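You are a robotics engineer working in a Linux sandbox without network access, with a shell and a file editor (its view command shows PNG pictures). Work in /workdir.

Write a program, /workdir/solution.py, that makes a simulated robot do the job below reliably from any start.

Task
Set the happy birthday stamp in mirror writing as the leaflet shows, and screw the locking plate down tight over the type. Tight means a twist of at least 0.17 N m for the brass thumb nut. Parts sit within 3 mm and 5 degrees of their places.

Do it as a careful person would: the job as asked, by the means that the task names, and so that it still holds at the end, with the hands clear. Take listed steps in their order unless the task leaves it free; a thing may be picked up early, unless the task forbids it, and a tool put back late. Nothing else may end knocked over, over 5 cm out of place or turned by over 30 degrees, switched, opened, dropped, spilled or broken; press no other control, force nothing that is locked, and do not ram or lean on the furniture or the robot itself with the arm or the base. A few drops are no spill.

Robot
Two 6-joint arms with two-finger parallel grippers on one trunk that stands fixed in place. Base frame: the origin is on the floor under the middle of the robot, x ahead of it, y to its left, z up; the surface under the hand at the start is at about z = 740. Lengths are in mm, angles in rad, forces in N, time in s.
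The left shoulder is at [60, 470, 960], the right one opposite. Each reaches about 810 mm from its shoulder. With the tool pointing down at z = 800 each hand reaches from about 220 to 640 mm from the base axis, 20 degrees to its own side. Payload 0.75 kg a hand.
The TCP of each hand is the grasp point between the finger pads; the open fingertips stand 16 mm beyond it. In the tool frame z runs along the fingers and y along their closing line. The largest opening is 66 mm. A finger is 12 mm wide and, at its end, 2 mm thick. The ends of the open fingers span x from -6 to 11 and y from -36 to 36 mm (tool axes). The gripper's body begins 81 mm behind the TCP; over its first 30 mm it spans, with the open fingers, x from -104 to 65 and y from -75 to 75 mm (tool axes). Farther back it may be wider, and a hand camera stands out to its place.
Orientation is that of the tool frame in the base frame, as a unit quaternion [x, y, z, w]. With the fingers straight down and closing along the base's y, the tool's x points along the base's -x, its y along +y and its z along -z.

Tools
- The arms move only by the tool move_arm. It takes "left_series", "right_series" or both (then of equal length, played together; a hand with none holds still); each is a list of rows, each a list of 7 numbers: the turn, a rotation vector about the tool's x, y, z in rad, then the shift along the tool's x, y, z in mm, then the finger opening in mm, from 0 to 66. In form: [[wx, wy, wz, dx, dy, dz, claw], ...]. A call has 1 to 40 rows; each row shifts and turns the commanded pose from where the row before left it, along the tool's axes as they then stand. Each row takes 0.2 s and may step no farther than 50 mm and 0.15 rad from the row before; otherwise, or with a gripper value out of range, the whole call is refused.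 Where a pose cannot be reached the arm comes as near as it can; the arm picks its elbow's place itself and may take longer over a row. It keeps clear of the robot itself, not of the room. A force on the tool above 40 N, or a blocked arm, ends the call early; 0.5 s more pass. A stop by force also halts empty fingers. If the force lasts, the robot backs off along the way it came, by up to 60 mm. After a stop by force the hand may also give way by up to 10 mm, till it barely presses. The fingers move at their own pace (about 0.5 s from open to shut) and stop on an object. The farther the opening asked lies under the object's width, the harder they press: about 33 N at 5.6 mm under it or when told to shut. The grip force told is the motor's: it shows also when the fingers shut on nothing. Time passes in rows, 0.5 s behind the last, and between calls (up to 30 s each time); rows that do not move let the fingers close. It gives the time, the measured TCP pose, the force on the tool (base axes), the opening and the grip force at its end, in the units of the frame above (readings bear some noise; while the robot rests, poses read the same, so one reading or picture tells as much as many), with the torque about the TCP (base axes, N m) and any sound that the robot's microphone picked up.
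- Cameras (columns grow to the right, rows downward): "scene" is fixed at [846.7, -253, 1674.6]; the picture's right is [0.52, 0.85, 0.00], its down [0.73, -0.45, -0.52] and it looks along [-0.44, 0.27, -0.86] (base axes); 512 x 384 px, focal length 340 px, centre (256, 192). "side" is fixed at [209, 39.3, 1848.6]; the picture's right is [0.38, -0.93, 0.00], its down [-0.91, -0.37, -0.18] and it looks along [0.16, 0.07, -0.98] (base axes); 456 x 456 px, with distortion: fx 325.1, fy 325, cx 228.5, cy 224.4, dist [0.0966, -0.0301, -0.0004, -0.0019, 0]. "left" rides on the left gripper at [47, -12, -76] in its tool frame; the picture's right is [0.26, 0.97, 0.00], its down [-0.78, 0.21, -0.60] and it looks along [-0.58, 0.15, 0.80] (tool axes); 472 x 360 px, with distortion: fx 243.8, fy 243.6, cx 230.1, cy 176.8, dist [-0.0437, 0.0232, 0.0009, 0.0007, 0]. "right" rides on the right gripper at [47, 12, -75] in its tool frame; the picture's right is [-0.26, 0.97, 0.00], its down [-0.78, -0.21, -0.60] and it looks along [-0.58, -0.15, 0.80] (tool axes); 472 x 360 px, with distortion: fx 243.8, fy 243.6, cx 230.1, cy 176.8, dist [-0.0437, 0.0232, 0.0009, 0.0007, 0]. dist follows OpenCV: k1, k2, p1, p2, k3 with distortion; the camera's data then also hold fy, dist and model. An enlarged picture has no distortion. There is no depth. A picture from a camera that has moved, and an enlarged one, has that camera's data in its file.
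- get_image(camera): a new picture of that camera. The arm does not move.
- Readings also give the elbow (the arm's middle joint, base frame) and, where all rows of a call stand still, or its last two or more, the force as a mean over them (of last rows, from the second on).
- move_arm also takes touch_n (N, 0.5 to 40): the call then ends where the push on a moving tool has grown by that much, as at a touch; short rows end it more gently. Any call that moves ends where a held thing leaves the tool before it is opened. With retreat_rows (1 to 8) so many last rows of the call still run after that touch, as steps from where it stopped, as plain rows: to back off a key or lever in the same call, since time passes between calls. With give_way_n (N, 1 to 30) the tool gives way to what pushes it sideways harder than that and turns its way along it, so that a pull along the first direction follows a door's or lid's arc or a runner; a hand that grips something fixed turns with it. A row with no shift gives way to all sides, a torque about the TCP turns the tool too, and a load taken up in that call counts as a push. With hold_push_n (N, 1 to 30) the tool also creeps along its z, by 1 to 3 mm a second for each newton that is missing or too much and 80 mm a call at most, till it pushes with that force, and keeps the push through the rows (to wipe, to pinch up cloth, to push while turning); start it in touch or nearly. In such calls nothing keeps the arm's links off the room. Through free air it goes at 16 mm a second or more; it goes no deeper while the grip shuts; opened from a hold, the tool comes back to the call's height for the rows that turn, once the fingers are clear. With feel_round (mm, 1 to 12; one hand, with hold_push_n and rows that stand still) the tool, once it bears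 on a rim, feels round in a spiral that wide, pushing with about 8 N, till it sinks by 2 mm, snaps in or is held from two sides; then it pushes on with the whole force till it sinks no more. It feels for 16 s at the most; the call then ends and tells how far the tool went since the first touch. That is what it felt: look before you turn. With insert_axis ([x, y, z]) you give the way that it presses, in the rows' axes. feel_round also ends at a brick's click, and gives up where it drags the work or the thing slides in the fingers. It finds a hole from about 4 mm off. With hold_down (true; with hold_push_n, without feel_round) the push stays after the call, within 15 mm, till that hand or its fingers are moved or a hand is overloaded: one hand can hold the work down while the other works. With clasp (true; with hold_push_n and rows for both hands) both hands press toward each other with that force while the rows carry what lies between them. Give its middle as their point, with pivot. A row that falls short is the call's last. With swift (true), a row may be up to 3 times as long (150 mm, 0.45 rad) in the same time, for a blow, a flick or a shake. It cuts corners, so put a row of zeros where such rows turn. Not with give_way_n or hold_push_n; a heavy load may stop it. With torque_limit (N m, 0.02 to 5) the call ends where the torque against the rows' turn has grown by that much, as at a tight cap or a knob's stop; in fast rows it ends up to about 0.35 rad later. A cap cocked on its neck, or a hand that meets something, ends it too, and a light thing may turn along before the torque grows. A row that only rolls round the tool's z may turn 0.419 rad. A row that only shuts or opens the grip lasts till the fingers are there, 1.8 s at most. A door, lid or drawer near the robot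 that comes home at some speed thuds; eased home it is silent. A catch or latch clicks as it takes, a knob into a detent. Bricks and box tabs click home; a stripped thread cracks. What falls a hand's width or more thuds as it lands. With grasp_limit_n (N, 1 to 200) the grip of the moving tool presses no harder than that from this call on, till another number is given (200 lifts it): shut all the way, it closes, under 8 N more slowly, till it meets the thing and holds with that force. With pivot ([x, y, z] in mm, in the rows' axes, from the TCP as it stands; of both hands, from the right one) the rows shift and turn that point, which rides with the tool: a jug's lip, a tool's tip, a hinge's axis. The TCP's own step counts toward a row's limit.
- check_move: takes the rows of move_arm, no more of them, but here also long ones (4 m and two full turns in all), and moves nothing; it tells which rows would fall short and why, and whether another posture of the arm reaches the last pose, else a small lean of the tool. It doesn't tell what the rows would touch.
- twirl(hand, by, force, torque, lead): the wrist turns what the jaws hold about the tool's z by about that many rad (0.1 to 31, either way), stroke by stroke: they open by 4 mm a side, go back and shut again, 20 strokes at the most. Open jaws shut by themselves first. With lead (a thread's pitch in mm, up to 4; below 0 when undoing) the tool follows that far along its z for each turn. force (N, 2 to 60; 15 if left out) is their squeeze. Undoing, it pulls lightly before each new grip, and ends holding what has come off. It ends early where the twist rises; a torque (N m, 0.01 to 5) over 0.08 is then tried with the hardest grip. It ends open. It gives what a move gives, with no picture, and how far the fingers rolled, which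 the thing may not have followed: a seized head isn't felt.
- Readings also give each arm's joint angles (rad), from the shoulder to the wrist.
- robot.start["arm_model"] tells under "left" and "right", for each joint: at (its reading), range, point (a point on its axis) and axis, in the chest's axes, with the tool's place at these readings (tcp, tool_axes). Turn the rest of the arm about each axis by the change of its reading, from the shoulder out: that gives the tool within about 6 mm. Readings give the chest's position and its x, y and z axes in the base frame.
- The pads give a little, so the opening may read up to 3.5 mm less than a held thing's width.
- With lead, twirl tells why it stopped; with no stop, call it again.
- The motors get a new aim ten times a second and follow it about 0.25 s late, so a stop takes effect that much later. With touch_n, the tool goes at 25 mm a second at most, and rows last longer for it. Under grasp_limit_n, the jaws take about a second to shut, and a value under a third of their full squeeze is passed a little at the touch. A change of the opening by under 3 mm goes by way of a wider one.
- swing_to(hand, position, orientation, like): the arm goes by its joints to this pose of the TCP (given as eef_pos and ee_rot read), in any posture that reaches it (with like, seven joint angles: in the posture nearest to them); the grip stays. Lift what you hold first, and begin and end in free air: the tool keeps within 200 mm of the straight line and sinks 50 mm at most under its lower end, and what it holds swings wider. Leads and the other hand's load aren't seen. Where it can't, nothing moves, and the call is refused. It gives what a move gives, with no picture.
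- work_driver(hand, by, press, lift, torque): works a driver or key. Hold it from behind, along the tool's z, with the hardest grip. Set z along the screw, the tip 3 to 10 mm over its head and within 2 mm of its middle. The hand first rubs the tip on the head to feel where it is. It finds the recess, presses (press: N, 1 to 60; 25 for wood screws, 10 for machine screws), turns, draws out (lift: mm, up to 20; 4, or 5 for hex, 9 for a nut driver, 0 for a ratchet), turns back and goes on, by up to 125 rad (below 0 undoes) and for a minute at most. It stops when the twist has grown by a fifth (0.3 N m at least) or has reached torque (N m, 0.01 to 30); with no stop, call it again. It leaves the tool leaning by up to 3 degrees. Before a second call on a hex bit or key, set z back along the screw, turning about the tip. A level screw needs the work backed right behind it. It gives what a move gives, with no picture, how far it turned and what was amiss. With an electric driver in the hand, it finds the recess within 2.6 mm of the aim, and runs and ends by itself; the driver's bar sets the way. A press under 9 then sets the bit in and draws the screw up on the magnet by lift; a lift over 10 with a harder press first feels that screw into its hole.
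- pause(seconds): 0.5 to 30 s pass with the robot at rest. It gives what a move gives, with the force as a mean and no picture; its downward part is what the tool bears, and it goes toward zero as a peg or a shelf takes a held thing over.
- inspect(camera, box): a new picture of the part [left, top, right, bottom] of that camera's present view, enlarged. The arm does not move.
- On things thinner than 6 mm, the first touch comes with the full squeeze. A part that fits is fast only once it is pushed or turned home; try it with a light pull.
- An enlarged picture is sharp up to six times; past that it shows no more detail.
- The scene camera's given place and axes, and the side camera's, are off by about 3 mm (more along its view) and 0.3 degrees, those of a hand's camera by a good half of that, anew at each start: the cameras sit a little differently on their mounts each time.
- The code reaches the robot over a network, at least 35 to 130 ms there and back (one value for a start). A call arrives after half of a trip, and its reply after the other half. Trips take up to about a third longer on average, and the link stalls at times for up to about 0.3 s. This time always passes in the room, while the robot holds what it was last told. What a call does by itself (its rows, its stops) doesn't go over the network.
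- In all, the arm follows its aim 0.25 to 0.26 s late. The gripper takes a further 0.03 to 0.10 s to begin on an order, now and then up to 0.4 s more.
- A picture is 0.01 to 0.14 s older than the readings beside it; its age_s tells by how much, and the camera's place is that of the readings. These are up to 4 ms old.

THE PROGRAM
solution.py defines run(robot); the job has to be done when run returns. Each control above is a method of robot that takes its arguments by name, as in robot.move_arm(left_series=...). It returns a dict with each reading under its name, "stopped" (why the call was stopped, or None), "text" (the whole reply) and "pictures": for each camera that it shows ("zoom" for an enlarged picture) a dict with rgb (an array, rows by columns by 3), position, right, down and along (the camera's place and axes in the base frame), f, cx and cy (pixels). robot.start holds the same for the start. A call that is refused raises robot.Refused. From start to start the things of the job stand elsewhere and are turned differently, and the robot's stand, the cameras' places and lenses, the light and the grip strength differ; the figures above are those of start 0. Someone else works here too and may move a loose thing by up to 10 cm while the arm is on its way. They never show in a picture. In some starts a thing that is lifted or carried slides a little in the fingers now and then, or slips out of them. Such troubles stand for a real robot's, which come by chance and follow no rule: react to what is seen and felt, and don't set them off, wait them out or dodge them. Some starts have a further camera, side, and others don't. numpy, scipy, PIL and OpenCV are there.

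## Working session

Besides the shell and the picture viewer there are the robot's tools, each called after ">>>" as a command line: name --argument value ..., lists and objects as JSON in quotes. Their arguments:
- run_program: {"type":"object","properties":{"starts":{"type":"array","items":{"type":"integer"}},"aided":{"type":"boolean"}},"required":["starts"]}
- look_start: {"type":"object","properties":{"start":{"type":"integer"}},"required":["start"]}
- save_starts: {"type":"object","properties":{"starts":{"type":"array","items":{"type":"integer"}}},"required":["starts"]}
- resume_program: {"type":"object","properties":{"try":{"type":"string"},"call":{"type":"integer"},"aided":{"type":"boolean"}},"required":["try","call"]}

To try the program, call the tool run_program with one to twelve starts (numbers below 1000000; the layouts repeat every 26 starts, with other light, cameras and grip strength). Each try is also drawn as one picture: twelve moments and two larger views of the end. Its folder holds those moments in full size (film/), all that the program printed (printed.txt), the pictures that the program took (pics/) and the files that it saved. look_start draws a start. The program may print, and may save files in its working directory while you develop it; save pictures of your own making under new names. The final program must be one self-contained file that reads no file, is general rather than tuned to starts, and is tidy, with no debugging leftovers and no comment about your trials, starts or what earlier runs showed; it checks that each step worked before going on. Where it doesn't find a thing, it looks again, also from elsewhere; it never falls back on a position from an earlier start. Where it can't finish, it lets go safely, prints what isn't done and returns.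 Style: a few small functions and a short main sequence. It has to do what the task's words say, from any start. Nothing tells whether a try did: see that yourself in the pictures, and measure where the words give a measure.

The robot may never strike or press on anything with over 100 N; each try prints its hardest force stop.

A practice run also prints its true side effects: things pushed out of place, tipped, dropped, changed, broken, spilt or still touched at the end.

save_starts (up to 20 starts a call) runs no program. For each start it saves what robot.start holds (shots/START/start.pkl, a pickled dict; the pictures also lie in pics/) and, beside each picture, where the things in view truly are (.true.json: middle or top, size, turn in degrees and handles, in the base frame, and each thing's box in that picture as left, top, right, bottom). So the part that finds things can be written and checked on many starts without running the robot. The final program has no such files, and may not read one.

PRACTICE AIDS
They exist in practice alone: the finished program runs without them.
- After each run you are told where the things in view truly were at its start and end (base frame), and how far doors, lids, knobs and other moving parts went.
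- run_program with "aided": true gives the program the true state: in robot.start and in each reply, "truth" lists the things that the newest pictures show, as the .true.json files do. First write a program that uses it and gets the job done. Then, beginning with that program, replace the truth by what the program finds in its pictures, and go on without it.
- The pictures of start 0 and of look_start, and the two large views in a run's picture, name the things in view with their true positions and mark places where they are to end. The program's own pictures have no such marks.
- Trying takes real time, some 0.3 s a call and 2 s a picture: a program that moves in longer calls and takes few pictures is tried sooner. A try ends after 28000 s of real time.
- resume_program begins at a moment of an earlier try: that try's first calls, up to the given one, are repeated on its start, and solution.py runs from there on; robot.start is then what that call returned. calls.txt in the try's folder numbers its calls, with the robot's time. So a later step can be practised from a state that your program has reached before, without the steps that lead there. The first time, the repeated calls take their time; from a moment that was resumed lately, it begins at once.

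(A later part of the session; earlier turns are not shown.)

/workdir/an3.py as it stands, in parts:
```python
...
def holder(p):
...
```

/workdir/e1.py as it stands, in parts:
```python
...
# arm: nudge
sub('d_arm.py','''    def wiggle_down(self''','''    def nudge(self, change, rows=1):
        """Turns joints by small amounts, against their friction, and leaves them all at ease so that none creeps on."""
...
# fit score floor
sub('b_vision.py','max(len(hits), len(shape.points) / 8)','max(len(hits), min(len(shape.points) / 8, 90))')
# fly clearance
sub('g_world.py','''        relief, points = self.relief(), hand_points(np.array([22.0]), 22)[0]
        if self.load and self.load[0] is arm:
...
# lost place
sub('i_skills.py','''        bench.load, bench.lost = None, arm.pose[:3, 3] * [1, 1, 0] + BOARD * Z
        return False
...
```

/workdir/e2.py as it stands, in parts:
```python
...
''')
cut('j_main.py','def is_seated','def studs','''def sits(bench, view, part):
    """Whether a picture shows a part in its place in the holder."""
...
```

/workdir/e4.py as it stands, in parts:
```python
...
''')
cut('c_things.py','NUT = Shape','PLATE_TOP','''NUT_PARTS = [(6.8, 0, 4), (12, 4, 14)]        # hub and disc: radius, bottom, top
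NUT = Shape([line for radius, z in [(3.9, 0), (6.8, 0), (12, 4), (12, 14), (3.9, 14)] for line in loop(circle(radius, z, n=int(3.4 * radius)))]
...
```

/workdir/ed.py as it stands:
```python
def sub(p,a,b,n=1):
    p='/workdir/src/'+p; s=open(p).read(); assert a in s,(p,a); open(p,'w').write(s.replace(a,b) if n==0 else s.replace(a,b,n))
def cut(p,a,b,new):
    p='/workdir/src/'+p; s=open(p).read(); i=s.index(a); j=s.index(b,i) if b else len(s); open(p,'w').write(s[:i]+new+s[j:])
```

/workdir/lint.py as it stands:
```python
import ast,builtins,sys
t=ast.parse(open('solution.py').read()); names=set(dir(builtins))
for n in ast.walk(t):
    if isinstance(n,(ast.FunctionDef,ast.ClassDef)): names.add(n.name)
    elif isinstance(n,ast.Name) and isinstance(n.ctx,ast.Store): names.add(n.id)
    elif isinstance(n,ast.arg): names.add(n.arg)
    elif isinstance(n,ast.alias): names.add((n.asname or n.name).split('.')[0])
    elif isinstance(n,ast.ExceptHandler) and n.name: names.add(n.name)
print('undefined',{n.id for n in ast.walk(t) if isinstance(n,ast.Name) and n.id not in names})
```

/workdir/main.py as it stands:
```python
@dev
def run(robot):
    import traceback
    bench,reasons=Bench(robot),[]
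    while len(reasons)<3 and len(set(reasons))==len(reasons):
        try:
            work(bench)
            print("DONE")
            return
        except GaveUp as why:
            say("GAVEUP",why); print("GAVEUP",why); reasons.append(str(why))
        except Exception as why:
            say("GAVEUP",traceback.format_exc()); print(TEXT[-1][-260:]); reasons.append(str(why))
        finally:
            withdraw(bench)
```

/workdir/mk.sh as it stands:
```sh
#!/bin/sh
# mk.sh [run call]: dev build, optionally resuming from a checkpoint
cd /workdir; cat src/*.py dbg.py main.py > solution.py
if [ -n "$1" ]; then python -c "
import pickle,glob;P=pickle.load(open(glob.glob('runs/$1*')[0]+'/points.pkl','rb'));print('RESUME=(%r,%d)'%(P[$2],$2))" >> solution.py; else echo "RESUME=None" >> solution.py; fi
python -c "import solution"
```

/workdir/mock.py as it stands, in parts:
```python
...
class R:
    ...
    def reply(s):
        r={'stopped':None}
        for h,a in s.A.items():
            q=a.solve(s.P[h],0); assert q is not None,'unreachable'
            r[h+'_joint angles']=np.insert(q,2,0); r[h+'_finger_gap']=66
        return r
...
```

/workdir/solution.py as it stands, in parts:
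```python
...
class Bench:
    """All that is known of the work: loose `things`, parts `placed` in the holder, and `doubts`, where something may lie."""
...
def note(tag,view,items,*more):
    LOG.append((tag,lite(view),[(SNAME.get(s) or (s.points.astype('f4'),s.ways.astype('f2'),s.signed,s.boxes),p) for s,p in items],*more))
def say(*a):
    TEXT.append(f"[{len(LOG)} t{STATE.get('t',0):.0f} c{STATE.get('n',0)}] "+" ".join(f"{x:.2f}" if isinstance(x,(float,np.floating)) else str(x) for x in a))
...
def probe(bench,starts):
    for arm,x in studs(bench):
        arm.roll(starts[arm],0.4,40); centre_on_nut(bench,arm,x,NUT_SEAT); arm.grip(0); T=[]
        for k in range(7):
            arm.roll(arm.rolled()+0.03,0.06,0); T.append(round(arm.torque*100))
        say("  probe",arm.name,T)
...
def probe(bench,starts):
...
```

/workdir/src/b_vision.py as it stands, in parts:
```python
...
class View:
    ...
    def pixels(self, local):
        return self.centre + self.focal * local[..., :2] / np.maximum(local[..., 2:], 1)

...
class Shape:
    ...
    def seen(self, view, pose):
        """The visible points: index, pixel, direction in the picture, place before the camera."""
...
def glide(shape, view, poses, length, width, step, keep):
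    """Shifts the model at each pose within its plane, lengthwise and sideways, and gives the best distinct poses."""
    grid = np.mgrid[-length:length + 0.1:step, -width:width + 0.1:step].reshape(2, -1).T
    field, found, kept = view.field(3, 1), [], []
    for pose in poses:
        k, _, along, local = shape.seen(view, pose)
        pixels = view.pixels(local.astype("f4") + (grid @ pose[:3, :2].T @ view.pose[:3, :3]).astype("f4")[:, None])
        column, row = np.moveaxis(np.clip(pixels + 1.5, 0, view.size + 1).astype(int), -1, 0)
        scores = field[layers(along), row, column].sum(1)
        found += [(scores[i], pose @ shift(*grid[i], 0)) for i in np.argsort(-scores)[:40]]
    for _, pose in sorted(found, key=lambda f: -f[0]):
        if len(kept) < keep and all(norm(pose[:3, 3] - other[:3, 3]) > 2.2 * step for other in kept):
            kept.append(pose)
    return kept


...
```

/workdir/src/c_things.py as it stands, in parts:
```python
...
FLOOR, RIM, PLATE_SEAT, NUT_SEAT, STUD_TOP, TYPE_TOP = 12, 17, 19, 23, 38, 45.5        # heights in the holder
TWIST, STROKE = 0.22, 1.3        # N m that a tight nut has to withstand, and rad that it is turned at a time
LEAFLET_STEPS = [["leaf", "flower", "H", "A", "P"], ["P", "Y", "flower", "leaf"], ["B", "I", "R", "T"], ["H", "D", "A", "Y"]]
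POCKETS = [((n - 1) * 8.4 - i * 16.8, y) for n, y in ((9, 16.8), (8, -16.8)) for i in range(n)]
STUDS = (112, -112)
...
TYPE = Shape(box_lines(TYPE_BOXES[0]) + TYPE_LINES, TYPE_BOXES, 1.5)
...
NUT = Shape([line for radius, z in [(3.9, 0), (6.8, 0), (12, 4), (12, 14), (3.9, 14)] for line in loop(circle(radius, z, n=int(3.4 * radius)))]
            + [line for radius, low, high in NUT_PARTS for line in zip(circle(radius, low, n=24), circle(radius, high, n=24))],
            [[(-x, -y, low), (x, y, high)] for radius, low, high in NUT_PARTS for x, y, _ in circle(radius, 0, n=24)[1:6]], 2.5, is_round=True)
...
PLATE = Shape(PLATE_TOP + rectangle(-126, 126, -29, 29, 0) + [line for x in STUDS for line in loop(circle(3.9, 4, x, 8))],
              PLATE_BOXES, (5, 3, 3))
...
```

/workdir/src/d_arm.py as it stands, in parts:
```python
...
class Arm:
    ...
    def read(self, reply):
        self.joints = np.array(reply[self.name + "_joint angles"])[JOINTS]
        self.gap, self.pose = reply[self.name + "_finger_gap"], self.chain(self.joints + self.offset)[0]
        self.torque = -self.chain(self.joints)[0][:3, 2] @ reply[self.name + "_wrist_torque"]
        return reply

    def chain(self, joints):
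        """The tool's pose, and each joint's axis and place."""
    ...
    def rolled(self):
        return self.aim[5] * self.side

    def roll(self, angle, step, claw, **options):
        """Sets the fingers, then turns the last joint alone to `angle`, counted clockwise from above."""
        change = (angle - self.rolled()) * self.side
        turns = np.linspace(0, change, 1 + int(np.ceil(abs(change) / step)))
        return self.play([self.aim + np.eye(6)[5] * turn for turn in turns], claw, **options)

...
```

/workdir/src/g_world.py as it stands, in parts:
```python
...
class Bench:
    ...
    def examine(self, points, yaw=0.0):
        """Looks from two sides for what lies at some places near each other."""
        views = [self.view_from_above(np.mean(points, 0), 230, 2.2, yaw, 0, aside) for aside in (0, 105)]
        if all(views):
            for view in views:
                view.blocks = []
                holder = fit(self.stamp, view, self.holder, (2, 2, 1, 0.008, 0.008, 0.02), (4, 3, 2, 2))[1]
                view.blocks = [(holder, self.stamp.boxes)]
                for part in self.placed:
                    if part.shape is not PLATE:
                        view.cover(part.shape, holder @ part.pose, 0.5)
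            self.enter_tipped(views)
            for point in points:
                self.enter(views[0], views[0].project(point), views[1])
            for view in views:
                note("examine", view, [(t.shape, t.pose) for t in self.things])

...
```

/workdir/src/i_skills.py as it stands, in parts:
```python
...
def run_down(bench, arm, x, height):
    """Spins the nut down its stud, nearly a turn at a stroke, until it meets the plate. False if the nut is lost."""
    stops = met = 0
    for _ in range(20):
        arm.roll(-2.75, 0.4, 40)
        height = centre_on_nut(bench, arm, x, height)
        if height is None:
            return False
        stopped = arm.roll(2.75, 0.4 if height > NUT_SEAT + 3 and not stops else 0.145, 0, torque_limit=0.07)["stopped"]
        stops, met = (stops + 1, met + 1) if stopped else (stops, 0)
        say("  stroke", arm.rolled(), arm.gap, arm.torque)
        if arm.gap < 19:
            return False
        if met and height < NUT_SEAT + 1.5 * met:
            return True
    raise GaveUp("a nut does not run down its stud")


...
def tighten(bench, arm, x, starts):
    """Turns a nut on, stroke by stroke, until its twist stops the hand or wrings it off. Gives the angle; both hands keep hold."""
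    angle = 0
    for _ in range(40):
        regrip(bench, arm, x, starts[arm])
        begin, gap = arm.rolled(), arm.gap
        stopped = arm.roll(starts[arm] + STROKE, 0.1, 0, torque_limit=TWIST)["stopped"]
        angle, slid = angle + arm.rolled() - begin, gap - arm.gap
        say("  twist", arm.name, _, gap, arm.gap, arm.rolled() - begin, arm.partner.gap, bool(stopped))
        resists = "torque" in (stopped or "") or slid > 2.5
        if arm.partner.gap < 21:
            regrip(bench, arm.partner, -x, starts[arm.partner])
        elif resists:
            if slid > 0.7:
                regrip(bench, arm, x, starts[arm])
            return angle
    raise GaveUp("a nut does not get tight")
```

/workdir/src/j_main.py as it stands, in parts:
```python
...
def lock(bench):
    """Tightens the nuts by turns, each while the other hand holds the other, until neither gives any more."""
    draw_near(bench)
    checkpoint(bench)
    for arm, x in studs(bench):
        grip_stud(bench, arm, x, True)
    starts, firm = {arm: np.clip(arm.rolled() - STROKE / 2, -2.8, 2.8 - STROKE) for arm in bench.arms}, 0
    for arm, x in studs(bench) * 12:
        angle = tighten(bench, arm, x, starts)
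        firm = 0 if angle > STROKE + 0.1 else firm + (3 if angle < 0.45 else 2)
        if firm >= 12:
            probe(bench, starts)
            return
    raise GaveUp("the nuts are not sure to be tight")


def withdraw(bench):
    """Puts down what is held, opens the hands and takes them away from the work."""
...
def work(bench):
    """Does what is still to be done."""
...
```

```bash
cd /workdir; cat > p47.py <<'E'
from ed import *
sub('d_arm.py','''        self.torque = -self.chain(self.joints)[0][:3, 2] @ reply[self.name + "_wrist_torque"]
''','''        self.squeeze = reply[self.name + "_grip_force"]
''')
sub('i_skills.py','arm.rolled(), arm.gap, arm.torque)','arm.rolled(), arm.gap, arm.squeeze)')
sub('c_things.py','''TWIST, STROKE = 0.22, 1.3        # N m that a tight nut has to withstand, and rad that it is turned at a time
''','''TWISTS, LEVER = (0.19, 0.22), 0.009        # N m that a tight nut has to withstand; within these, so many for each N of grip
STROKE = 1.3                               # rad that it is turned at a time
''')
sub('i_skills.py','''        begin, gap = arm.rolled(), arm.gap
        stopped = arm.roll(starts[arm] + STROKE, 0.1, 0, torque_limit=TWIST)["stopped"]
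''','''        begin, gap, limit = arm.rolled(), arm.gap, float(np.clip(LEVER * arm.squeeze, *TWISTS))
        stopped = arm.roll(starts[arm] + STROKE, 0.1, 0, torque_limit=limit)["stopped"]
''')
sub('i_skills.py','arm.partner.gap, bool(stopped))','arm.partner.gap, limit, bool(stopped))')
sub('j_main.py','''            probe(bench, starts)
''','')
s=open('src/j_main.py').read().rstrip('\n')
s+='''


def left_to_do(bench):
    missing = {name: count - sum(part.shape is shape for part in bench.placed)
               for name, shape, count in (("types", TYPE, len(POCKETS)), ("plate", PLATE, 1), ("nuts", NUT, len(STUDS)))}
    return [f"{count} {name} not in place" for name, count in missing.items() if count] + ["nuts not sure to be tight"]


def run(robot):
    bench, reasons = Bench(robot), []
    while len(reasons) < 3 and len(set(reasons)) == len(reasons):
        try:
            work(bench)
            print("The types are set, the plate is on and both nuts are tight.")
            return
        except Exception as why:
            say("GAVEUP", traceback.format_exc())
            print("Held up:", why)
            reasons.append(str(why))
        finally:
            withdraw(bench)
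    print("Not done:", ", ".join(left_to_do(bench)))
'''
open('src/j_main.py','w').write(s)
E
python p47.py; cp main.py main_old.py; printf 'import traceback\nrun=dev(run)\n' > main.py
cat > final.py <<'E'
import glob,re,ast,collections
HEAD='''"""Sets the happy birthday stamp and screws its locking plate down.

Both arms are calibrated on the holder. The types are found and read with the hands' cameras and steered into their
pockets, the plate is laid over them, and the two thumb nuts are run down and tightened. `work` is the main sequence.
"""
'''
text=''.join(open(f).read().rstrip('\n')+'\n' for f in sorted(glob.glob('src/*.py')))
text=HEAD+''.join(l for l in text.splitlines(True) if not re.match(r'\s*(say\(|note\(|checkpoint\(|probe\(|STATE\[)',l))
open('solution.py','w').write(text)
t=ast.parse(text)
loads=collections.Counter([n.id for n in ast.walk(t) if isinstance(n,ast.Name) and isinstance(n.ctx,ast.Load)]+[n.attr for n in ast.walk(t) if isinstance(n,ast.Attribute) and isinstance(n.ctx,ast.Load)])
for n in ast.walk(t):
    if isinstance(n,(ast.FunctionDef,ast.ClassDef)) and not loads[n.name] and n.name not in('run','__init__'): print('unused def',n.name)
    if isinstance(n,ast.Attribute) and isinstance(n.ctx,ast.Store) and not loads[n.attr]: print('unused attr',n.attr)
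    if isinstance(n,ast.FunctionDef):
        L={m.id for m in ast.walk(n) if isinstance(m,ast.Name) and isinstance(m.ctx,ast.Load)}
        S={m.id for m in ast.walk(n) if isinstance(m,ast.Name) and isinstance(m.ctx,ast.Store)}|{a.arg for a in n.args.args}
        if S-L-{'_'}: print('unused local',n.name,S-L-{'_'})
for n in t.body:
    if isinstance(n,ast.Assign):
        for m in ast.walk(n.targets[0]):
            if isinstance(m,ast.Name) and not loads[m.id]: print('unused const',m.id)
print(len(text.splitlines()),'lines; longest',max(map(len,text.splitlines())))
E
./mk.sh; python lint.py; python final.py; python lint.py; python -c "import solution"; grep -nE "say|note\(|STATE|deg\(|traceback|pickle|open\(" solution.py
```

```text
undefined set()Traceback (most recent call last):
  File "/workdir/final.py", line 11, in <module>
    t=ast.parse(text)
    return compile(source, filename, mode, flags,
                   _feature_version=feature_version, optimize=optimize)
  File "<unknown>", line 999
    def comb(self, pose, height):
IndentationError: expected an indented block after 'for' statement on line 997
Traceback (most recent call last):
  File "/workdir/lint.py", line 2, in <module>
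    t=ast.parse(open('solution.py').read()); names=set(dir(builtins))
IndentationError: expected an indented block after 'for' statement on line 997
Traceback (most recent call last):
  File "<string>", line 1, in <module>
    import solution
  File "/workdir/solution.py", line 999
    def comb(self, pose, height):
IndentationError: expected an indented block after 'for' statement on line 997
```

```bash
cd /workdir; python - <<'E'
from ed import *
sub('g_world.py','''            for view in views:
                note("examine", view, [(t.shape, t.pose) for t in self.things])
''','''            note("examine", views[0], [(t.shape, t.pose) for t in self.things])
            note("examine", views[1], [(t.shape, t.pose) for t in self.things])
''')
E
python final.py; python lint.py; python -c "import solution"; grep -nE "say|note\(|STATE|deg\(|traceback|pickle|open\(" solution.py; awk 'length>140{print FILENAME":"FNR": "length}' solution.py; tail -62 solution.py
```

```text
unused local glide {'k'}
unused local update {'self'}
1918 lines; longest 146
undefined set()
solution.py:365: 143
solution.py:367: 143
solution.py:927: 144
solution.py:950: 142
solution.py:1111: 143
solution.py:1161: 146
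solution.py:1772: 144
def lock(bench):
    """Tightens the nuts by turns, each while the other hand holds the other, until neither gives any more."""
    draw_near(bench)
    for arm, x in studs(bench):
        grip_stud(bench, arm, x, True)
    starts, firm = {arm: np.clip(arm.rolled() - STROKE / 2, -2.8, 2.8 - STROKE) for arm in bench.arms}, 0
    for arm, x in studs(bench) * 12:
        angle = tighten(bench, arm, x, starts)
        firm = 0 if angle > STROKE + 0.1 else firm + (3 if angle < 0.45 else 2)
        if firm >= 12:
            return
    raise GaveUp("the nuts are not sure to be tight")


def withdraw(bench):
    """Puts down what is held, opens the hands and takes them away from the work."""
        set_aside(bench)
    bench.load, low = None, [arm for arm in bench.arms if arm.pose[2, 3] < BOARD + 70]
    for arm in low:
        arm.grip(min(66, arm.gap + 18))
    for arm in low:
        arm.line(backed(arm.pose))
    if bench.board is not None:
        bench.park()


def work(bench):
    """Does what is still to be done."""
    if bench.board is None:
        get_bearings(bench)
    else:
        view_holder(bench, 0)
    if len(bench.placed) < len(POCKETS) + 1 + len(STUDS):
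        survey(bench)
    if not bench.covered():
        set_types(bench)
        cover(bench)
    for x in sorted(STUDS, key=lambda x: x not in bench.begun):
        screw_on(bench, x)
    lock(bench)


def left_to_do(bench):
    missing = {name: count - sum(part.shape is shape for part in bench.placed)
               for name, shape, count in (("types", TYPE, len(POCKETS)), ("plate", PLATE, 1), ("nuts", NUT, len(STUDS)))}
    return [f"{count} {name} not in place" for name, count in missing.items() if count] + ["nuts not sure to be tight"]


def run(robot):
    bench, reasons = Bench(robot), []
    while len(reasons) < 3 and len(set(reasons)) == len(reasons):
        try:
            work(bench)
            print("The types are set, the plate is on and both nuts are tight.")
            return
        except Exception as why:
            print("Held up:", why)
            reasons.append(str(why))
        finally:
            withdraw(bench)
    print("Not done:", ", ".join(left_to_do(bench)))
```

```bash
cd /workdir; python - <<'E'
from ed import *
sub('b_vision.py','        k, _, along, local = shape.seen(view, pose)\n        pixels = view.pixels(local.astype','        _, _, along, local = shape.seen(view, pose)\n        pixels = view.pixels(local.astype')
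E
python final.py; python lint.py; python -c "import solution"; cp -r src src_bak044; cp solution.py final044.py
```

```text
unused local update {'self'}
1918 lines; longest 146
undefined set()
```

>>> run_program --starts '[131,134,135,136,137,138,140,141,142,143,144,151]'

```text
start 131: the program ran to its end; ended at 1368 s after 698 calls; force stops 0; side effects: none; picture: runs/044_start131/film.png
truly, at the start (base frame, mm): greeting stamp holder middle [510.0, 35.0, 768.0], turned -90.0 degrees; leaf type middle [623.0, 234.0, 766.0], turned 100.0 degrees; flower type middle [640.0, 299.0, 766.0], turned -125.0 degrees; letter h type middle [581.0, 172.0, 766.0], turned -47.0 degrees; letter a type middle [520.0, 199.0, 766.0], turned 73.0 degrees; letter p type middle [422.0, 117.0, 766.0], turned 57.0 degrees; letter p type middle [356.0, 136.0, 757.0], turned -178.0 degrees; letter y type middle [421.0, 78.0, 766.0], turned -133.0 degrees; flower type middle [587.0, 275.0, 766.0], turned -27.0 degrees; leaf type middle [583.0, -27.0, 766.0], turned 102.0 degrees; letter b type middle [611.0, -349.0, 757.0], turned 178.0 degrees; letter i type middle [639.0, -238.0, 766.0], turned -131.0 degrees; letter r type middle [458.0, 436.0, 757.0], turned -43.0 degrees; letter t type middle [400.0, -232.0, 766.0], turned -40.0 degrees; letter h type middle [429.0, -114.0, 766.0], turned 119.0 degrees; letter d type middle [725.0, 298.0, 747.0], turned 38.0 degrees
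truly, at the end (base frame, mm): greeting stamp holder middle [500.0, 17.0, 768.0], turned -97.0 degrees; leaf type middle [526.0, 83.0, 778.0], turned 83.0 degrees; flower type middle [523.0, 65.0, 778.0], turned 83.0 degrees; letter h type middle [513.0, -18.0, 778.0], turned -97.0 degrees; letter a type middle [515.0, -2.0, 778.0], turned -97.0 degrees; letter p type middle [519.0, 32.0, 778.0], turned -97.0 degrees; letter p type middle [517.0, 15.0, 778.0], turned -97.0 degrees; letter y type middle [521.0, 49.0, 778.0], turned -97.0 degrees; flower type middle [511.0, -36.0, 778.0], turned 83.0 degrees; leaf type middle [509.0, -52.0, 778.0], turned 83.0 degrees; letter b type middle [476.0, -40.0, 778.0], turned -97.0 degrees; letter i type middle [478.0, -23.0, 778.0], turned -97.0 degrees; letter r type middle [480.0, -6.0, 778.0], turned -97.0 degrees; letter t type middle [482.0, 11.0, 778.0], turned -97.0 degrees; letter h type middle [484.0, 28.0, 778.0], turned 83.0 degrees; letter d type middle [487.0, 44.0, 778.0], turned -97.0 degrees
The types are set, the plate is on and both nuts are tight.

start 134: the program ran to its end; ended at 1837 s after 645 calls; force stops 0; side effects: none; picture: runs/044_start134/film.png
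truly, at the start (base frame, mm): greeting stamp holder middle [460.0, 35.0, 768.0], turned -90.0 degrees; leaf type middle [539.0, 245.0, 766.0], turned 76.0 degrees; flower type middle [339.0, 141.0, 766.0], turned -43.0 degrees; letter h type middle [410.0, 417.0, 757.0], turned 92.0 degrees; letter a type middle [505.0, 371.0, 766.0], turned 101.0 degrees; letter p type middle [399.0, 14.0, 766.0], turned 39.0 degrees; letter p type middle [394.0, 365.0, 766.0], turned 18.0 degrees; letter y type middle [429.0, -153.0, 766.0], turned -68.0 degrees; flower type middle [446.0, 462.0, 757.0], turned -86.0 degrees; leaf type middle [408.0, 250.0, 766.0], turned 165.0 degrees; letter b type middle [407.0, -346.0, 749.0], turned -173.0 degrees; letter i type middle [631.0, -140.0, 766.0], turned -119.0 degrees; letter r type middle [529.0, 6.0, 766.0], turned -173.0 degrees; letter t type middle [643.0, -28.0, 766.0], turned -171.0 degrees; letter h type middle [528.0, -273.0, 766.0], turned 155.0 degrees; letter d type middle [300.0, 246.0, 757.0], turned 129.0 degrees
truly, at the end (base frame, mm): greeting stamp holder middle [460.0, 23.0, 768.0], turned -90.0 degrees; leaf type middle [477.0, 91.0, 778.0], turned -89.0 degrees; flower type middle [478.0, -28.0, 778.0], turned 90.0 degrees; letter h type middle [477.0, -11.0, 778.0], turned 90.0 degrees; letter a type middle [477.0, 6.0, 778.0], turned -90.0 degrees; letter p type middle [477.0, 40.0, 778.0], turned -90.0 degrees; letter p type middle [477.0, 23.0, 778.0], turned -90.0 degrees; letter y type middle [477.0, 57.0, 778.0], turned -89.0 degrees; flower type middle [477.0, 74.0, 778.0], turned 90.0 degrees; leaf type middle [478.0, -45.0, 778.0], turned -90.0 degrees; letter b type middle [444.0, -37.0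, 778.0], turned -90.0 degrees; letter i type middle [444.0, -19.0, 778.0], turned -90.0 degrees; letter r type middle [444.0, -3.0, 778.0], turned -90.0 degrees; letter t type middle [643.0, -28.0, 766.0], turned -171.0 degrees; letter h type middle [528.0, -273.0, 766.0], turned 155.0 degrees; letter d type middle [300.0, 246.0, 757.0], turned 129.0 degrees
Held up: the T could not be taken
Held up: the T could not be taken
Not done: 5 types not in place, 1 plate not in place, 2 nuts not in place, nuts not sure to be tight

start 135: the program ran to its end; ended at 1703 s after 848 calls; force stops 0; side effects: none; picture: runs/044_start135/film.png
truly, at the start (base frame, mm): greeting stamp holder middle [410.0, -15.0, 768.0], turned -90.0 degrees; leaf type middle [484.0, -43.0, 766.0], turned 109.0 degrees; flower type middle [472.0, 88.0, 766.0], turned 35.0 degrees; letter h type middle [507.0, 328.0, 756.0], turned 90.0 degrees; letter a type middle [591.0, 156.0, 766.0], turned -140.0 degrees; letter p type middle [486.0, -98.0, 766.0], turned 36.0 degrees; letter p type middle [331.0, 213.0, 766.0], turned -25.0 degrees; letter y type middle [293.0, -117.0, 766.0], turned 88.0 degrees; flower type middle [333.0, -140.0, 766.0], turned -64.0 degrees; leaf type middle [255.0, 237.0, 749.0], turned 105.0 degrees; letter b type middle [583.0, -186.0, 766.0], turned 90.0 degrees; letter i type middle [273.0, -402.0, 757.0], turned 160.0 degrees; letter r type middle [405.0, 375.0, 757.0], turned -175.0 degrees; letter t type middle [469.0, -341.0, 766.0], turned 115.0 degrees; letter h type middle [545.0, -282.0, 766.0], turned 48.0 degrees; letter d type middle [384.0, 353.0, 747.0], turned -71.0 degrees
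truly, at the end (base frame, mm): greeting stamp holder middle [388.0, -26.0, 768.0], turned -95.0 degrees; leaf type middle [399.0, -95.0, 778.0], turned 85.0 degrees; flower type middle [410.0, 23.0, 778.0], turned 85.0 degrees; letter h type middle [373.0, -16.0, 778.0], turned 85.0 degrees; letter a type middle [376.0, 18.0, 778.0], turned -95.0 degrees; letter p type middle [406.0, -28.0, 778.0], turned -95.0 degrees; letter p type middle [407.0, -11.0, 778.0], turned -95.0 degrees; letter y type middle [409.0, 5.0, 778.0], turned -95.0 degrees; flower type middle [401.0, -78.0, 778.0], turned 85.0 degrees; leaf type middle [412.0, 40.0, 778.0], turned 85.0 degrees; letter b type middle [366.0, -84.0, 778.0], turned -95.0 degrees; letter i type middle [368.0, -67.0, 778.0], turned 85.0 degrees; letter r type middle [369.0, -50.0, 778.0], turned -95.0 degrees; letter t type middle [371.0, -33.0, 778.0], turned -95.0 degrees; letter h type middle [402.0, -62.0, 778.0], turned -96.0 degrees; letter d type middle [374.0, 1.0, 778.0], turned -95.0 degrees
The types are set, the plate is on and both nuts are tight.

start 136: the program ran to its end; ended at 1559 s after 781 calls; force stops 0; side effects: none; picture: runs/044_start136/film.png
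truly, at the start (base frame, mm): greeting stamp holder middle [460.0, 35.0, 768.0], turned -90.0 degrees; leaf type middle [347.0, 307.0, 766.0], turned 9.0 degrees; flower type middle [620.0, 341.0, 766.0], turned 138.0 degrees; letter h type middle [399.0, 465.0, 757.0], turned -31.0 degrees; letter a type middle [357.0, 365.0, 766.0], turned 67.0 degrees; letter p type middle [537.0, 42.0, 766.0], turned 90.0 degrees; letter p type middle [394.0, 285.0, 766.0], turned 141.0 degrees; letter y type middle [387.0, -18.0, 766.0], turned 9.0 degrees; flower type middle [298.0, 186.0, 747.0], turned -114.0 degrees; leaf type middle [299.0, -56.0, 757.0], turned -99.0 degrees; letter b type middle [348.0, -55.0, 766.0], turned -64.0 degrees; letter i type middle [443.0, -380.0, 757.0], turned 136.0 degrees; letter r type middle [469.0, 388.0, 757.0], turned 166.0 degrees; letter t type middle [299.0, -196.0, 757.0], turned -34.0 degrees; letter h type middle [638.0, -129.0, 766.0], turned 122.0 degrees; letter d type middle [618.0, 192.0, 766.0], turned -116.0 degrees
truly, at the end (base frame, mm): greeting stamp holder middle [442.0, 39.0, 768.0], turned -94.0 degrees; leaf type middle [464.0, 105.0, 778.0], turned -94.0 degrees; flower type middle [456.0, -13.0, 778.0], turned 86.0 degrees; letter h type middle [457.0, 4.0, 778.0], turned 86.0 degrees; letter a type middle [458.0, 21.0, 778.0], turned -94.0 degrees; letter p type middle [461.0, 54.0, 778.0], turned -94.0 degrees; letter p type middle [459.0, 38.0, 778.0], turned -94.0 degrees; letter y type middle [462.0, 71.0, 778.0], turned -94.0 degrees; flower type middle [463.0, 88.0, 778.0], turned 85.0 degrees; leaf type middle [454.0, -30.0, 778.0], turned -94.0 degrees; letter b type middle [421.0, -19.0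, 778.0], turned -94.0 degrees; letter i type middle [422.0, -2.0, 778.0], turned 86.0 degrees; letter r type middle [424.0, 15.0, 778.0], turned -94.0 degrees; letter t type middle [425.0, 32.0, 778.0], turned -94.0 degrees; letter h type middle [426.0, 49.0, 778.0], turned -94.0 degrees; letter d type middle [427.0, 66.0, 778.0], turned -94.0 degrees
The types are set, the plate is on and both nuts are tight.

start 137: the program ran to its end; ended at 1471 s after 737 calls; force stops 0; side effects: none; picture: runs/044_start137/film.png
truly, at the start (base frame, mm): greeting stamp holder middle [397.0, -36.0, 768.0], turned -101.0 degrees; leaf type middle [423.0, 270.0, 766.0], turned -135.0 degrees; flower type middle [458.0, 196.0, 766.0], turned -76.0 degrees; letter h type middle [317.0, 210.0, 757.0], turned -175.0 degrees; letter a type middle [329.0, 362.0, 757.0], turned -133.0 degrees; letter p type middle [548.0, -194.0, 766.0], turned -5.0 degrees; letter p type middle [436.0, 355.0, 747.0], turned -174.0 degrees; letter y type middle [527.0, 7.0, 766.0], turned -95.0 degrees; flower type middle [300.0, 81.0, 757.0], turned 43.0 degrees; leaf type middle [601.0, 223.0, 766.0], turned -50.0 degrees; letter b type middle [449.0, -341.0, 766.0], turned -23.0 degrees; letter i type middle [452.0, -232.0, 766.0], turned 127.0 degrees; letter r type middle [591.0, 286.0, 766.0], turned -21.0 degrees; letter t type middle [515.0, -142.0, 766.0], turned -178.0 degrees; letter h type middle [504.0, -390.0, 757.0], turned 12.0 degrees; letter d type middle [684.0, 259.0, 747.0], turned 51.0 degrees
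truly, at the end (base frame, mm): greeting stamp holder middle [368.0, -56.0, 768.0], turned -101.0 degrees; leaf type middle [372.0, -126.0, 778.0], turned 79.0 degrees; flower type middle [395.0, -9.0, 778.0], turned -101.0 degrees; letter h type middle [353.0, -44.0, 778.0], turned 79.0 degrees; letter a type middle [359.0, -11.0, 778.0], turned -101.0 degrees; letter p type middle [385.0, -59.0, 778.0], turned -101.0 degrees; letter p type middle [388.0, -43.0, 778.0], turned -101.0 degrees; letter y type middle [363.0, 6.0, 778.0], turned -101.0 degrees; flower type middle [375.0, -109.0, 778.0], turned 79.0 degrees; leaf type middle [398.0, 7.0, 778.0], turned -101.0 degrees; letter b type middle [340.0, -111.0, 778.0], turned -101.0 degrees; letter i type middle [344.0, -94.0, 778.0], turned -101.0 degrees; letter r type middle [347.0, -78.0, 778.0], turned -101.0 degrees; letter t type middle [350.0, -61.0, 778.0], turned -101.0 degrees; letter h type middle [378.0, -92.0, 778.0], turned 79.0 degrees; letter d type middle [356.0, -28.0, 778.0], turned -101.0 degrees
The types are set, the plate is on and both nuts are tight.

start 138: the program ran to its end; ended at 1633 s after 883 calls; force stops 0; side effects: none; picture: runs/044_start138/film.png
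truly, at the start (base frame, mm): greeting stamp holder middle [460.0, -15.0, 768.0], turned -90.0 degrees; leaf type middle [365.0, 94.0, 766.0], turned -166.0 degrees; flower type middle [521.0, 265.0, 766.0], turned -123.0 degrees; letter h type middle [520.0, 358.0, 747.0], turned -69.0 degrees; letter a type middle [525.0, 393.0, 757.0], turned -171.0 degrees; letter p type middle [375.0, 49.0, 766.0], turned -34.0 degrees; letter p type middle [626.0, 293.0, 766.0], turned 153.0 degrees; letter y type middle [374.0, 2.0, 766.0], turned 59.0 degrees; flower type middle [400.0, -92.0, 766.0], turned 7.0 degrees; leaf type middle [337.0, -55.0, 766.0], turned 136.0 degrees; letter b type middle [338.0, -139.0, 766.0], turned 143.0 degrees; letter i type middle [350.0, -296.0, 766.0], turned 117.0 degrees; letter r type middle [471.0, 239.0, 766.0], turned -65.0 degrees; letter t type middle [386.0, -150.0, 766.0], turned -25.0 degrees; letter h type middle [336.0, -413.0, 757.0], turned 69.0 degrees; letter d type middle [388.0, 360.0, 757.0], turned -100.0 degrees
truly, at the end (base frame, mm): greeting stamp holder middle [426.0, -21.0, 768.0], turned -100.0 degrees; leaf type middle [455.0, 42.0, 778.0], turned -100.0 degrees; flower type middle [452.0, 26.0, 778.0], turned -101.0 degrees; letter h type middle [411.0, -10.0, 778.0], turned 80.0 degrees; letter a type middle [417.0, 24.0, 778.0], turned -100.0 degrees; letter p type middle [443.0, -24.0, 778.0], turned -101.0 degrees; letter p type middle [446.0, -7.0, 778.0], turned -100.0 degrees; letter y type middle [449.0, 9.0, 778.0], turned -100.0 degrees; flower type middle [434.0, -74.0, 778.0], turned -100.0 degrees; leaf type middle [431.0, -91.0, 778.0], turned -100.0 degrees; letter b type middle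 [399.0, -76.0, 778.0], turned -100.0 degrees; letter i type middle [402.0, -60.0, 778.0], turned -100.0 degrees; letter r type middle [405.0, -43.0, 778.0], turned -100.0 degrees; letter t type middle [408.0, -26.0, 778.0], turned -100.0 degrees; letter h type middle [437.0, -58.0, 778.0], turned -100.0 degrees; letter d type middle [414.0, 7.0, 778.0], turned -100.0 degrees
The types are set, the plate is on and both nuts are tight.

start 140: the program ran to its end; ended at 2485 s after 813 calls; force stops 0; side effects: none; picture: runs/044_start140/film.png
truly, at the start (base frame, mm): greeting stamp holder middle [460.0, -15.0, 768.0], turned -90.0 degrees; leaf type middle [554.0, 358.0, 757.0], turned 5.0 degrees; flower type middle [602.0, 175.0, 766.0], turned -86.0 degrees; letter h type middle [629.0, 278.0, 766.0], turned -125.0 degrees; letter a type middle [470.0, 155.0, 766.0], turned -32.0 degrees; letter p type middle [434.0, -225.0, 766.0], turned 56.0 degrees; letter p type middle [564.0, 196.0, 766.0], turned -105.0 degrees; letter y type middle [359.0, -71.0, 766.0], turned -29.0 degrees; flower type middle [342.0, 359.0, 749.0], turned 178.0 degrees; leaf type middle [321.0, 375.0, 757.0], turned -120.0 degrees; letter b type middle [351.0, -121.0, 766.0], turned -88.0 degrees; letter i type middle [392.0, 71.0, 766.0], turned -10.0 degrees; letter r type middle [642.0, 204.0, 766.0], turned 3.0 degrees; letter t type middle [368.0, -387.0, 747.0], turned -29.0 degrees; letter h type middle [628.0, -208.0, 766.0], turned 16.0 degrees; letter d type middle [447.0, 368.0, 757.0], turned 148.0 degrees
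truly, at the end (base frame, mm): greeting stamp holder middle [453.0, -12.0, 768.0], turned -90.0 degrees; leaf type middle [469.0, 56.0, 778.0], turned -90.0 degrees; flower type middle [470.0, -63.0, 778.0], turned 90.0 degrees; letter h type middle [436.0, -3.0, 778.0], turned 90.0 degrees; letter a type middle [436.0, 31.0, 778.0], turned -90.0 degrees; letter p type middle [469.0, -12.0, 778.0], turned -90.0 degrees; letter p type middle [469.0, 5.0, 778.0], turned -90.0 degrees; letter y type middle [469.0, 22.0, 778.0], turned -90.0 degrees; flower type middle [472.0, 39.0, 780.0], turned -90.0 degrees; leaf type middle [470.0, -80.0, 778.0], turned -90.0 degrees; letter b type middle [436.0, -71.0, 778.0], turned -89.0 degrees; letter i type middle [436.0, -55.0, 778.0], turned 90.0 degrees; letter r type middle [436.0, -38.0, 778.0], turned -90.0 degrees; letter t type middle [436.0, -20.0, 778.0], turned -90.0 degrees; letter h type middle [470.0, -46.0, 778.0], turned 90.0 degrees; letter d type middle [436.0, 13.0, 778.0], turned -90.0 degrees
Held up: no flower is to be seen
Held up: no flower is to be seen
Not done: 1 types not in place, 1 plate not in place, 2 nuts not in place, nuts not sure to be tight

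start 141: the program ran to its end; ended at 1353 s after 693 calls; force stops 0; side effects: none; picture: runs/044_start141/film.png
truly, at the start (base frame, mm): greeting stamp holder middle [445.0, 13.0, 768.0], turned -90.0 degrees; leaf type middle [332.0, 225.0, 766.0], turned -23.0 degrees; flower type middle [550.0, 328.0, 766.0], turned -29.0 degrees; letter h type middle [501.0, 263.0, 766.0], turned 172.0 degrees; letter a type middle [432.0, 213.0, 766.0], turned -45.0 degrees; letter p type middle [542.0, -141.0, 766.0], turned -114.0 degrees; letter p type middle [343.0, 338.0, 766.0], turned -146.0 degrees; letter y type middle [398.0, -297.0, 766.0], turned 122.0 degrees; flower type middle [321.0, 60.0, 766.0], turned 71.0 degrees; leaf type middle [373.0, 93.0, 766.0], turned -135.0 degrees; letter b type middle [511.0, -279.0, 766.0], turned 97.0 degrees; letter i type middle [329.0, -91.0, 766.0], turned -96.0 degrees; letter r type middle [506.0, 114.0, 766.0], turned 156.0 degrees; letter t type middle [627.0, 47.0, 766.0], turned 3.0 degrees; letter h type middle [321.0, -161.0, 766.0], turned 36.0 degrees; letter d type middle [658.0, 313.0, 749.0], turned -82.0 degrees
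truly, at the end (base frame, mm): greeting stamp holder middle [432.0, 31.0, 768.0], turned -91.0 degrees; leaf type middle [450.0, 98.0, 778.0], turned 89.0 degrees; flower type middle [450.0, 82.0, 778.0], turned -91.0 degrees; letter h type middle [415.0, 39.0, 778.0], turned -91.0 degrees; letter a type middle [416.0, 74.0, 778.0], turned -91.0 degrees; letter p type middle [449.0, 48.0, 778.0], turned -91.0 degrees; letter p type middle [449.0, 31.0, 778.0], turned -91.0 degrees; letter y type middle [416.0, 90.0, 778.0], turned -91.0 degrees; flower type middle [449.0, -20.0, 778.0], turned 89.0 degrees; leaf type middle [448.0, -37.0, 778.0], turned -91.0 degrees; letter b type middle [415.0, -28.0, 778.0], turned -91.0 degrees; letter i type middle [415.0, -11.0, 778.0], turned -91.0 degrees; letter r type middle [415.0, 6.0, 778.0], turned -91.0 degrees; letter t type middle [415.0, 23.0, 778.0], turned -91.0 degrees; letter h type middle [449.0, -3.0, 778.0], turned 89.0 degrees; letter d type middle [416.0, 57.0, 778.0], turned -91.0 degrees
The types are set, the plate is on and both nuts are tight.

start 142: the program ran to its end; ended at 1529 s after 744 calls; force stops 0; side effects: none; picture: runs/044_start142/film.png
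truly, at the start (base frame, mm): greeting stamp holder middle [416.0, -36.0, 768.0], turned -40.0 degrees; leaf type middle [335.0, 193.0, 766.0], turned 137.0 degrees; flower type middle [382.0, 170.0, 766.0], turned -16.0 degrees; letter h type middle [583.0, 297.0, 766.0], turned -108.0 degrees; letter a type middle [420.0, 317.0, 766.0], turned -71.0 degrees; letter p type middle [606.0, -235.0, 766.0], turned 129.0 degrees; letter p type middle [506.0, 320.0, 766.0], turned 100.0 degrees; letter y type middle [627.0, -180.0, 766.0], turned -152.0 degrees; flower type middle [629.0, 249.0, 766.0], turned 162.0 degrees; leaf type middle [586.0, 143.0, 766.0], turned -154.0 degrees; letter b type middle [332.0, -258.0, 766.0], turned 147.0 degrees; letter i type middle [394.0, -193.0, 766.0], turned 74.0 degrees; letter r type middle [633.0, 158.0, 766.0], turned 79.0 degrees; letter t type middle [496.0, -337.0, 766.0], turned -145.0 degrees; letter h type middle [517.0, -277.0, 766.0], turned 99.0 degrees; letter d type middle [557.0, 338.0, 757.0], turned 112.0 degrees
truly, at the end (base frame, mm): greeting stamp holder middle [405.0, -37.0, 768.0], turned -45.0 degrees; leaf type middle [465.0, -72.0, 778.0], turned 135.0 degrees; flower type middle [453.0, -60.0, 778.0], turned 135.0 degrees; letter h type middle [387.0, -42.0, 778.0], turned 135.0 degrees; letter a type middle [363.0, -18.0, 778.0], turned -45.0 degrees; letter p type middle [417.0, -24.0, 778.0], turned -45.0 degrees; letter p type middle [405.0, -12.0, 778.0], turned -45.0 degrees; letter y type middle [351.0, -6.0, 778.0], turned -45.0 degrees; flower type middle [381.0, 12.0, 778.0], turned 135.0 degrees; leaf type middle [369.0, 24.0, 778.0], turned 135.0 degrees; letter b type middle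 [434.0, -90.0, 778.0], turned -45.0 degrees; letter i type middle [423.0, -78.0, 778.0], turned -45.0 degrees; letter r type middle [411.0, -66.0, 778.0], turned -45.0 degrees; letter t type middle [399.0, -54.0, 778.0], turned -45.0 degrees; letter h type middle [441.0, -48.0, 778.0], turned -45.0 degrees; letter d type middle [375.0, -30.0, 778.0], turned -45.0 degrees
The types are set, the plate is on and both nuts are tight.

start 143: the program ran to its end; ended at 1637 s after 842 calls; force stops 0; side effects: none; picture: runs/044_start143/film.png
truly, at the start (base frame, mm): greeting stamp holder middle [460.0, -15.0, 768.0], turned -90.0 degrees; leaf type middle [384.0, -97.0, 766.0], turned 160.0 degrees; flower type middle [558.0, 372.0, 757.0], turned -68.0 degrees; letter h type middle [333.0, 155.0, 766.0], turned -162.0 degrees; letter a type middle [635.0, 138.0, 766.0], turned -169.0 degrees; letter p type middle [318.0, -351.0, 757.0], turned -149.0 degrees; letter p type middle [640.0, 203.0, 766.0], turned 49.0 degrees; letter y type middle [309.0, 23.0, 757.0], turned 3.0 degrees; flower type middle [454.0, 184.0, 766.0], turned 38.0 degrees; leaf type middle [573.0, 267.0, 766.0], turned 0.0 degrees; letter b type middle [541.0, -210.0, 766.0], turned 145.0 degrees; letter i type middle [340.0, -172.0, 766.0], turned 106.0 degrees; letter r type middle [500.0, 210.0, 766.0], turned -22.0 degrees; letter t type middle [358.0, -57.0, 766.0], turned 119.0 degrees; letter h type middle [305.0, -130.0, 757.0], turned 84.0 degrees; letter d type middle [586.0, 317.0, 766.0], turned 103.0 degrees
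truly, at the end (base frame, mm): greeting stamp holder middle [425.0, -14.0, 768.0], turned -96.0 degrees; leaf type middle [435.0, -83.0, 778.0], turned -96.0 degrees; flower type middle [447.0, 35.0, 778.0], turned -96.0 degrees; letter h type middle [409.0, -4.0, 778.0], turned 84.0 degrees; letter a type middle [412.0, 30.0, 778.0], turned -96.0 degrees; letter p type middle [441.0, -16.0, 778.0], turned -96.0 degrees; letter p type middle [443.0, 1.0, 778.0], turned -96.0 degrees; letter y type middle [446.0, 18.0, 778.0], turned -96.0 degrees; flower type middle [437.0, -66.0, 778.0], turned 84.0 degrees; leaf type middle [449.0, 52.0, 778.0], turned -96.0 degrees; letter b type middle [402.0, -71.0, 778.0], turned -96.0 degrees; letter i type middle [404.0, -54.0, 778.0], turned -96.0 degrees; letter r type middle [406.0, -37.0, 778.0], turned -96.0 degrees; letter t type middle [407.0, -21.0, 778.0], turned -96.0 degrees; letter h type middle [439.0, -49.0, 778.0], turned -96.0 degrees; letter d type middle [410.0, 13.0, 778.0], turned -96.0 degrees
The types are set, the plate is on and both nuts are tight.

start 144: the program ran to its end; ended at 1497 s after 733 calls; force stops 0; side effects: none; picture: runs/044_start144/film.png
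truly, at the start (base frame, mm): greeting stamp holder middle [460.0, -15.0, 768.0], turned -90.0 degrees; leaf type middle [382.0, -55.0, 766.0], turned 94.0 degrees; flower type middle [374.0, 7.0, 766.0], turned 90.0 degrees; letter h type middle [611.0, 277.0, 766.0], turned -177.0 degrees; letter a type middle [358.0, 244.0, 766.0], turned -60.0 degrees; letter p type middle [375.0, -108.0, 766.0], turned 62.0 degrees; letter p type middle [444.0, 295.0, 766.0], turned 159.0 degrees; letter y type middle [493.0, -226.0, 766.0], turned 106.0 degrees; flower type middle [531.0, 396.0, 757.0], turned -81.0 degrees; leaf type middle [396.0, 394.0, 757.0], turned -91.0 degrees; letter b type middle [596.0, -275.0, 766.0], turned -155.0 degrees; letter i type middle [394.0, -387.0, 749.0], turned -22.0 degrees; letter r type middle [342.0, 158.0, 766.0], turned -47.0 degrees; letter t type middle [414.0, -402.0, 757.0], turned 114.0 degrees; letter h type middle [499.0, -307.0, 766.0], turned 168.0 degrees; letter d type middle [594.0, 336.0, 757.0], turned 92.0 degrees
truly, at the end (base frame, mm): greeting stamp holder middle [442.0, -19.0, 768.0], turned -92.0 degrees; leaf type middle [457.0, -87.0, 778.0], turned -92.0 degrees; flower type middle [458.0, -70.0, 778.0], turned 88.0 degrees; letter h type middle [458.0, -53.0, 778.0], turned -92.0 degrees; letter a type middle [426.0, 24.0, 778.0], turned -92.0 degrees; letter p type middle [459.0, -19.0, 778.0], turned -92.0 degrees; letter p type middle [459.0, -2.0, 778.0], turned -92.0 degrees; letter y type middle [460.0, 15.0, 778.0], turned -92.0 degrees; flower type middle [461.0, 31.0, 778.0], turned 88.0 degrees; leaf type middle [461.0, 49.0, 778.0], turned 88.0 degrees; letter b type middle [423.0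, -77.0, 778.0], turned -92.0 degrees; letter i type middle [424.0, -60.0, 778.0], turned -92.0 degrees; letter r type middle [424.0, -43.0, 778.0], turned -92.0 degrees; letter t type middle [425.0, -26.0, 778.0], turned -92.0 degrees; letter h type middle [425.0, -9.0, 778.0], turned -92.0 degrees; letter d type middle [426.0, 7.0, 778.0], turned -92.0 degrees
The types are set, the plate is on and both nuts are tight.

start 151: the program ran to its end; ended at 1582 s after 803 calls; force stops 0; side effects: none; picture: runs/044_start151/film.png
truly, at the start (base frame, mm): greeting stamp holder middle [376.0, -38.0, 768.0], turned 116.0 degrees; leaf type middle [431.0, 314.0, 766.0], turned -81.0 degrees; flower type middle [505.0, 149.0, 766.0], turned 55.0 degrees; letter h type middle [560.0, 275.0, 766.0], turned 151.0 degrees; letter a type middle [339.0, 181.0, 766.0], turned 81.0 degrees; letter p type middle [585.0, -301.0, 766.0], turned 153.0 degrees; letter p type middle [626.0, 300.0, 766.0], turned 139.0 degrees; letter y type middle [297.0, -287.0, 747.0], turned 38.0 degrees; flower type middle [287.0, 290.0, 747.0], turned 168.0 degrees; leaf type middle [555.0, 182.0, 766.0], turned 84.0 degrees; letter b type middle [428.0, -386.0, 757.0], turned 111.0 degrees; letter i type middle [417.0, -347.0, 766.0], turned 45.0 degrees; letter r type middle [637.0, 241.0, 766.0], turned 30.0 degrees; letter t type middle [420.0, -277.0, 766.0], turned 166.0 degrees; letter h type middle [360.0, -388.0, 757.0], turned -136.0 degrees; letter d type middle [360.0, 318.0, 766.0], turned -49.0 degrees
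truly, at the end (base frame, mm): greeting stamp holder middle [376.0, -36.0, 768.0], turned 112.0 degrees; leaf type middle [334.0, 20.0, 778.0], turned -68.0 degrees; flower type middle [341.0, 5.0, 778.0], turned 112.0 degrees; letter h type middle [395.0, -38.0, 778.0], turned 112.0 degrees; letter a type middle [408.0, -68.0, 778.0], turned 112.0 degrees; letter p type middle [360.0, -42.0, 778.0], turned 112.0 degrees; letter p type middle [367.0, -58.0, 778.0], turned 113.0 degrees; letter y type middle [414.0, -84.0, 778.0], turned 112.0 degrees; flower type middle [380.0, -89.0, 778.0], turned -68.0 degrees; leaf type middle [386.0, -105.0, 778.0], turned 113.0 degrees; letter b type middle [369.0, 26.0, 778.0], turned 113.0 degrees; letter i type middle [376.0, 10.0, 778.0], turned 112.0 degrees; letter r type middle [382.0, -6.0, 778.0], turned 112.0 degrees; letter t type middle [388.0, -22.0, 778.0], turned 112.0 degrees; letter h type middle [347.0, -11.0, 778.0], turned -68.0 degrees; letter d type middle [401.0, -53.0, 778.0], turned 112.0 degrees
The types are set, the plate is on and both nuts are tight.
```

```bash
cd /workdir; ls runs/044_start134 runs/044_start134/film; ls runs/044_start134/pics | wc -l; ls runs/044_start134/pics | tail -5; sed -n '1,6p;395,460p' runs/044_start134/calls.txt | cut -c1-170; grep -h "plan T" runs/*_start4/log.txt runs/*_start30/log.txt | head -20; ls -d runs/*_start4 runs/*_start30; cat ck.py
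```

```text
runs/044_start134:
calls.txt
film
film.png
pics
printed.txt
solution.py

runs/044_start134/film:
00_0s.png
01_77s.png
02_130s.png
03_213s.png
04_300s.png
05_426s.png
06_587s.png
07_821s.png
08_1085s.png
09_1340s.png
10_1577s.png
11_1837s.png
474
696_zoom.png
699_zoom.json
699_zoom.png
702_zoom.json
702_zoom.png
1 0.8 s swing_to
2 4.4 s move_arm
3 5.2 s swing_to
4 8.1 s move_arm
5 8.2 s inspect
6 8.3 s inspect
395 872.2 s move_arm
396 876.7 s move_arm
397 876.8 s inspect
398 882.4 s move_arm
399 886.7 s move_arm
400 886.8 s inspect
401 898.0 s move_arm
402 902.4 s move_arm
403 902.5 s inspect
404 908.0 s move_arm
405 912.3 s move_arm
406 912.4 s inspect
407 922.8 s move_arm
408 927.3 s move_arm
409 927.4 s inspect
410 933.1 s move_arm
411 937.4 s move_arm
412 937.5 s inspect
413 950.6 s move_arm
414 955.1 s move_arm
415 955.2 s inspect
416 960.5 s move_arm
417 964.8 s move_arm
418 964.9 s inspect
419 976.2 s move_arm
420 980.7 s move_arm
421 980.9 s inspect
422 986.6 s move_arm
423 990.9 s move_arm
424 991.0 s inspect
425 1003.6 s move_arm
426 1008.2 s move_arm
427 1008.3 s inspect
428 1013.6 s move_arm
429 1017.9 s move_arm
430 1018.0 s inspect
431 1029.1 s move_arm
432 1033.6 s move_arm
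433 1034.4 s swing_to
434 1035.8 s move_arm
435 1035.9 s inspect
436 1041.7 s move_arm
437 1046.0 s move_arm
438 1046.1 s inspect
439 1056.4 s move_arm
440 1060.9 s move_arm
441 1061.0 s inspect
442 1066.7 s move_arm
443 1071.0 s move_arm
444 1071.1 s inspect
445 1080.3 s move_arm
446 1084.8 s move_arm
447 1084.9 s inspect
448 1090.3 s move_arm
449 1094.6 s move_arm
450 1094.7 s inspect
451 1104.0 s move_arm
452 1108.5 s move_arm
453 1108.7 s inspect
454 1114.4 s move_arm
455 1118.7 s move_arm
456 1118.8 s inspect
457 1131.7 s move_arm
458 1136.2 s move_arm
459 1136.3 s inspect
460 1141.9 s move_arm
[106 t592 c301] plan T [652. -30. 764.] right 32.94 False tilt 49.92 365
[109 t618 c315] plan T [370.   5. 765.] left 0.60 True tilt 8.80 264
[98 t568 c271] plan T [654. -29. 762.] right 28.58 False tilt 50.05 364
[101 t597 c287] plan T [371.   6. 765.] left 0.48 True tilt 9.11 264
[122 t706 c343] plan T [651. -31. 764.] right 29.47 False tilt 50.34 364
[125 t729 c358] plan T [369. -14. 764.] left 1.59 True tilt 12.00 264
runs/032_start4
runs/035_start4
runs/040_start30
from solution import *
import glob
class R:
    class Refused(Exception): pass
def load(run,n=-1):
    P=pickle.load(open(f'runs/{run}/points.pkl','rb')); k=sorted(P)[n] if n<0 else n
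    return thaw(P[k],R(),k)
def log(run): return pickle.load(open(f'runs/{run}/data.pkl','rb'))
```

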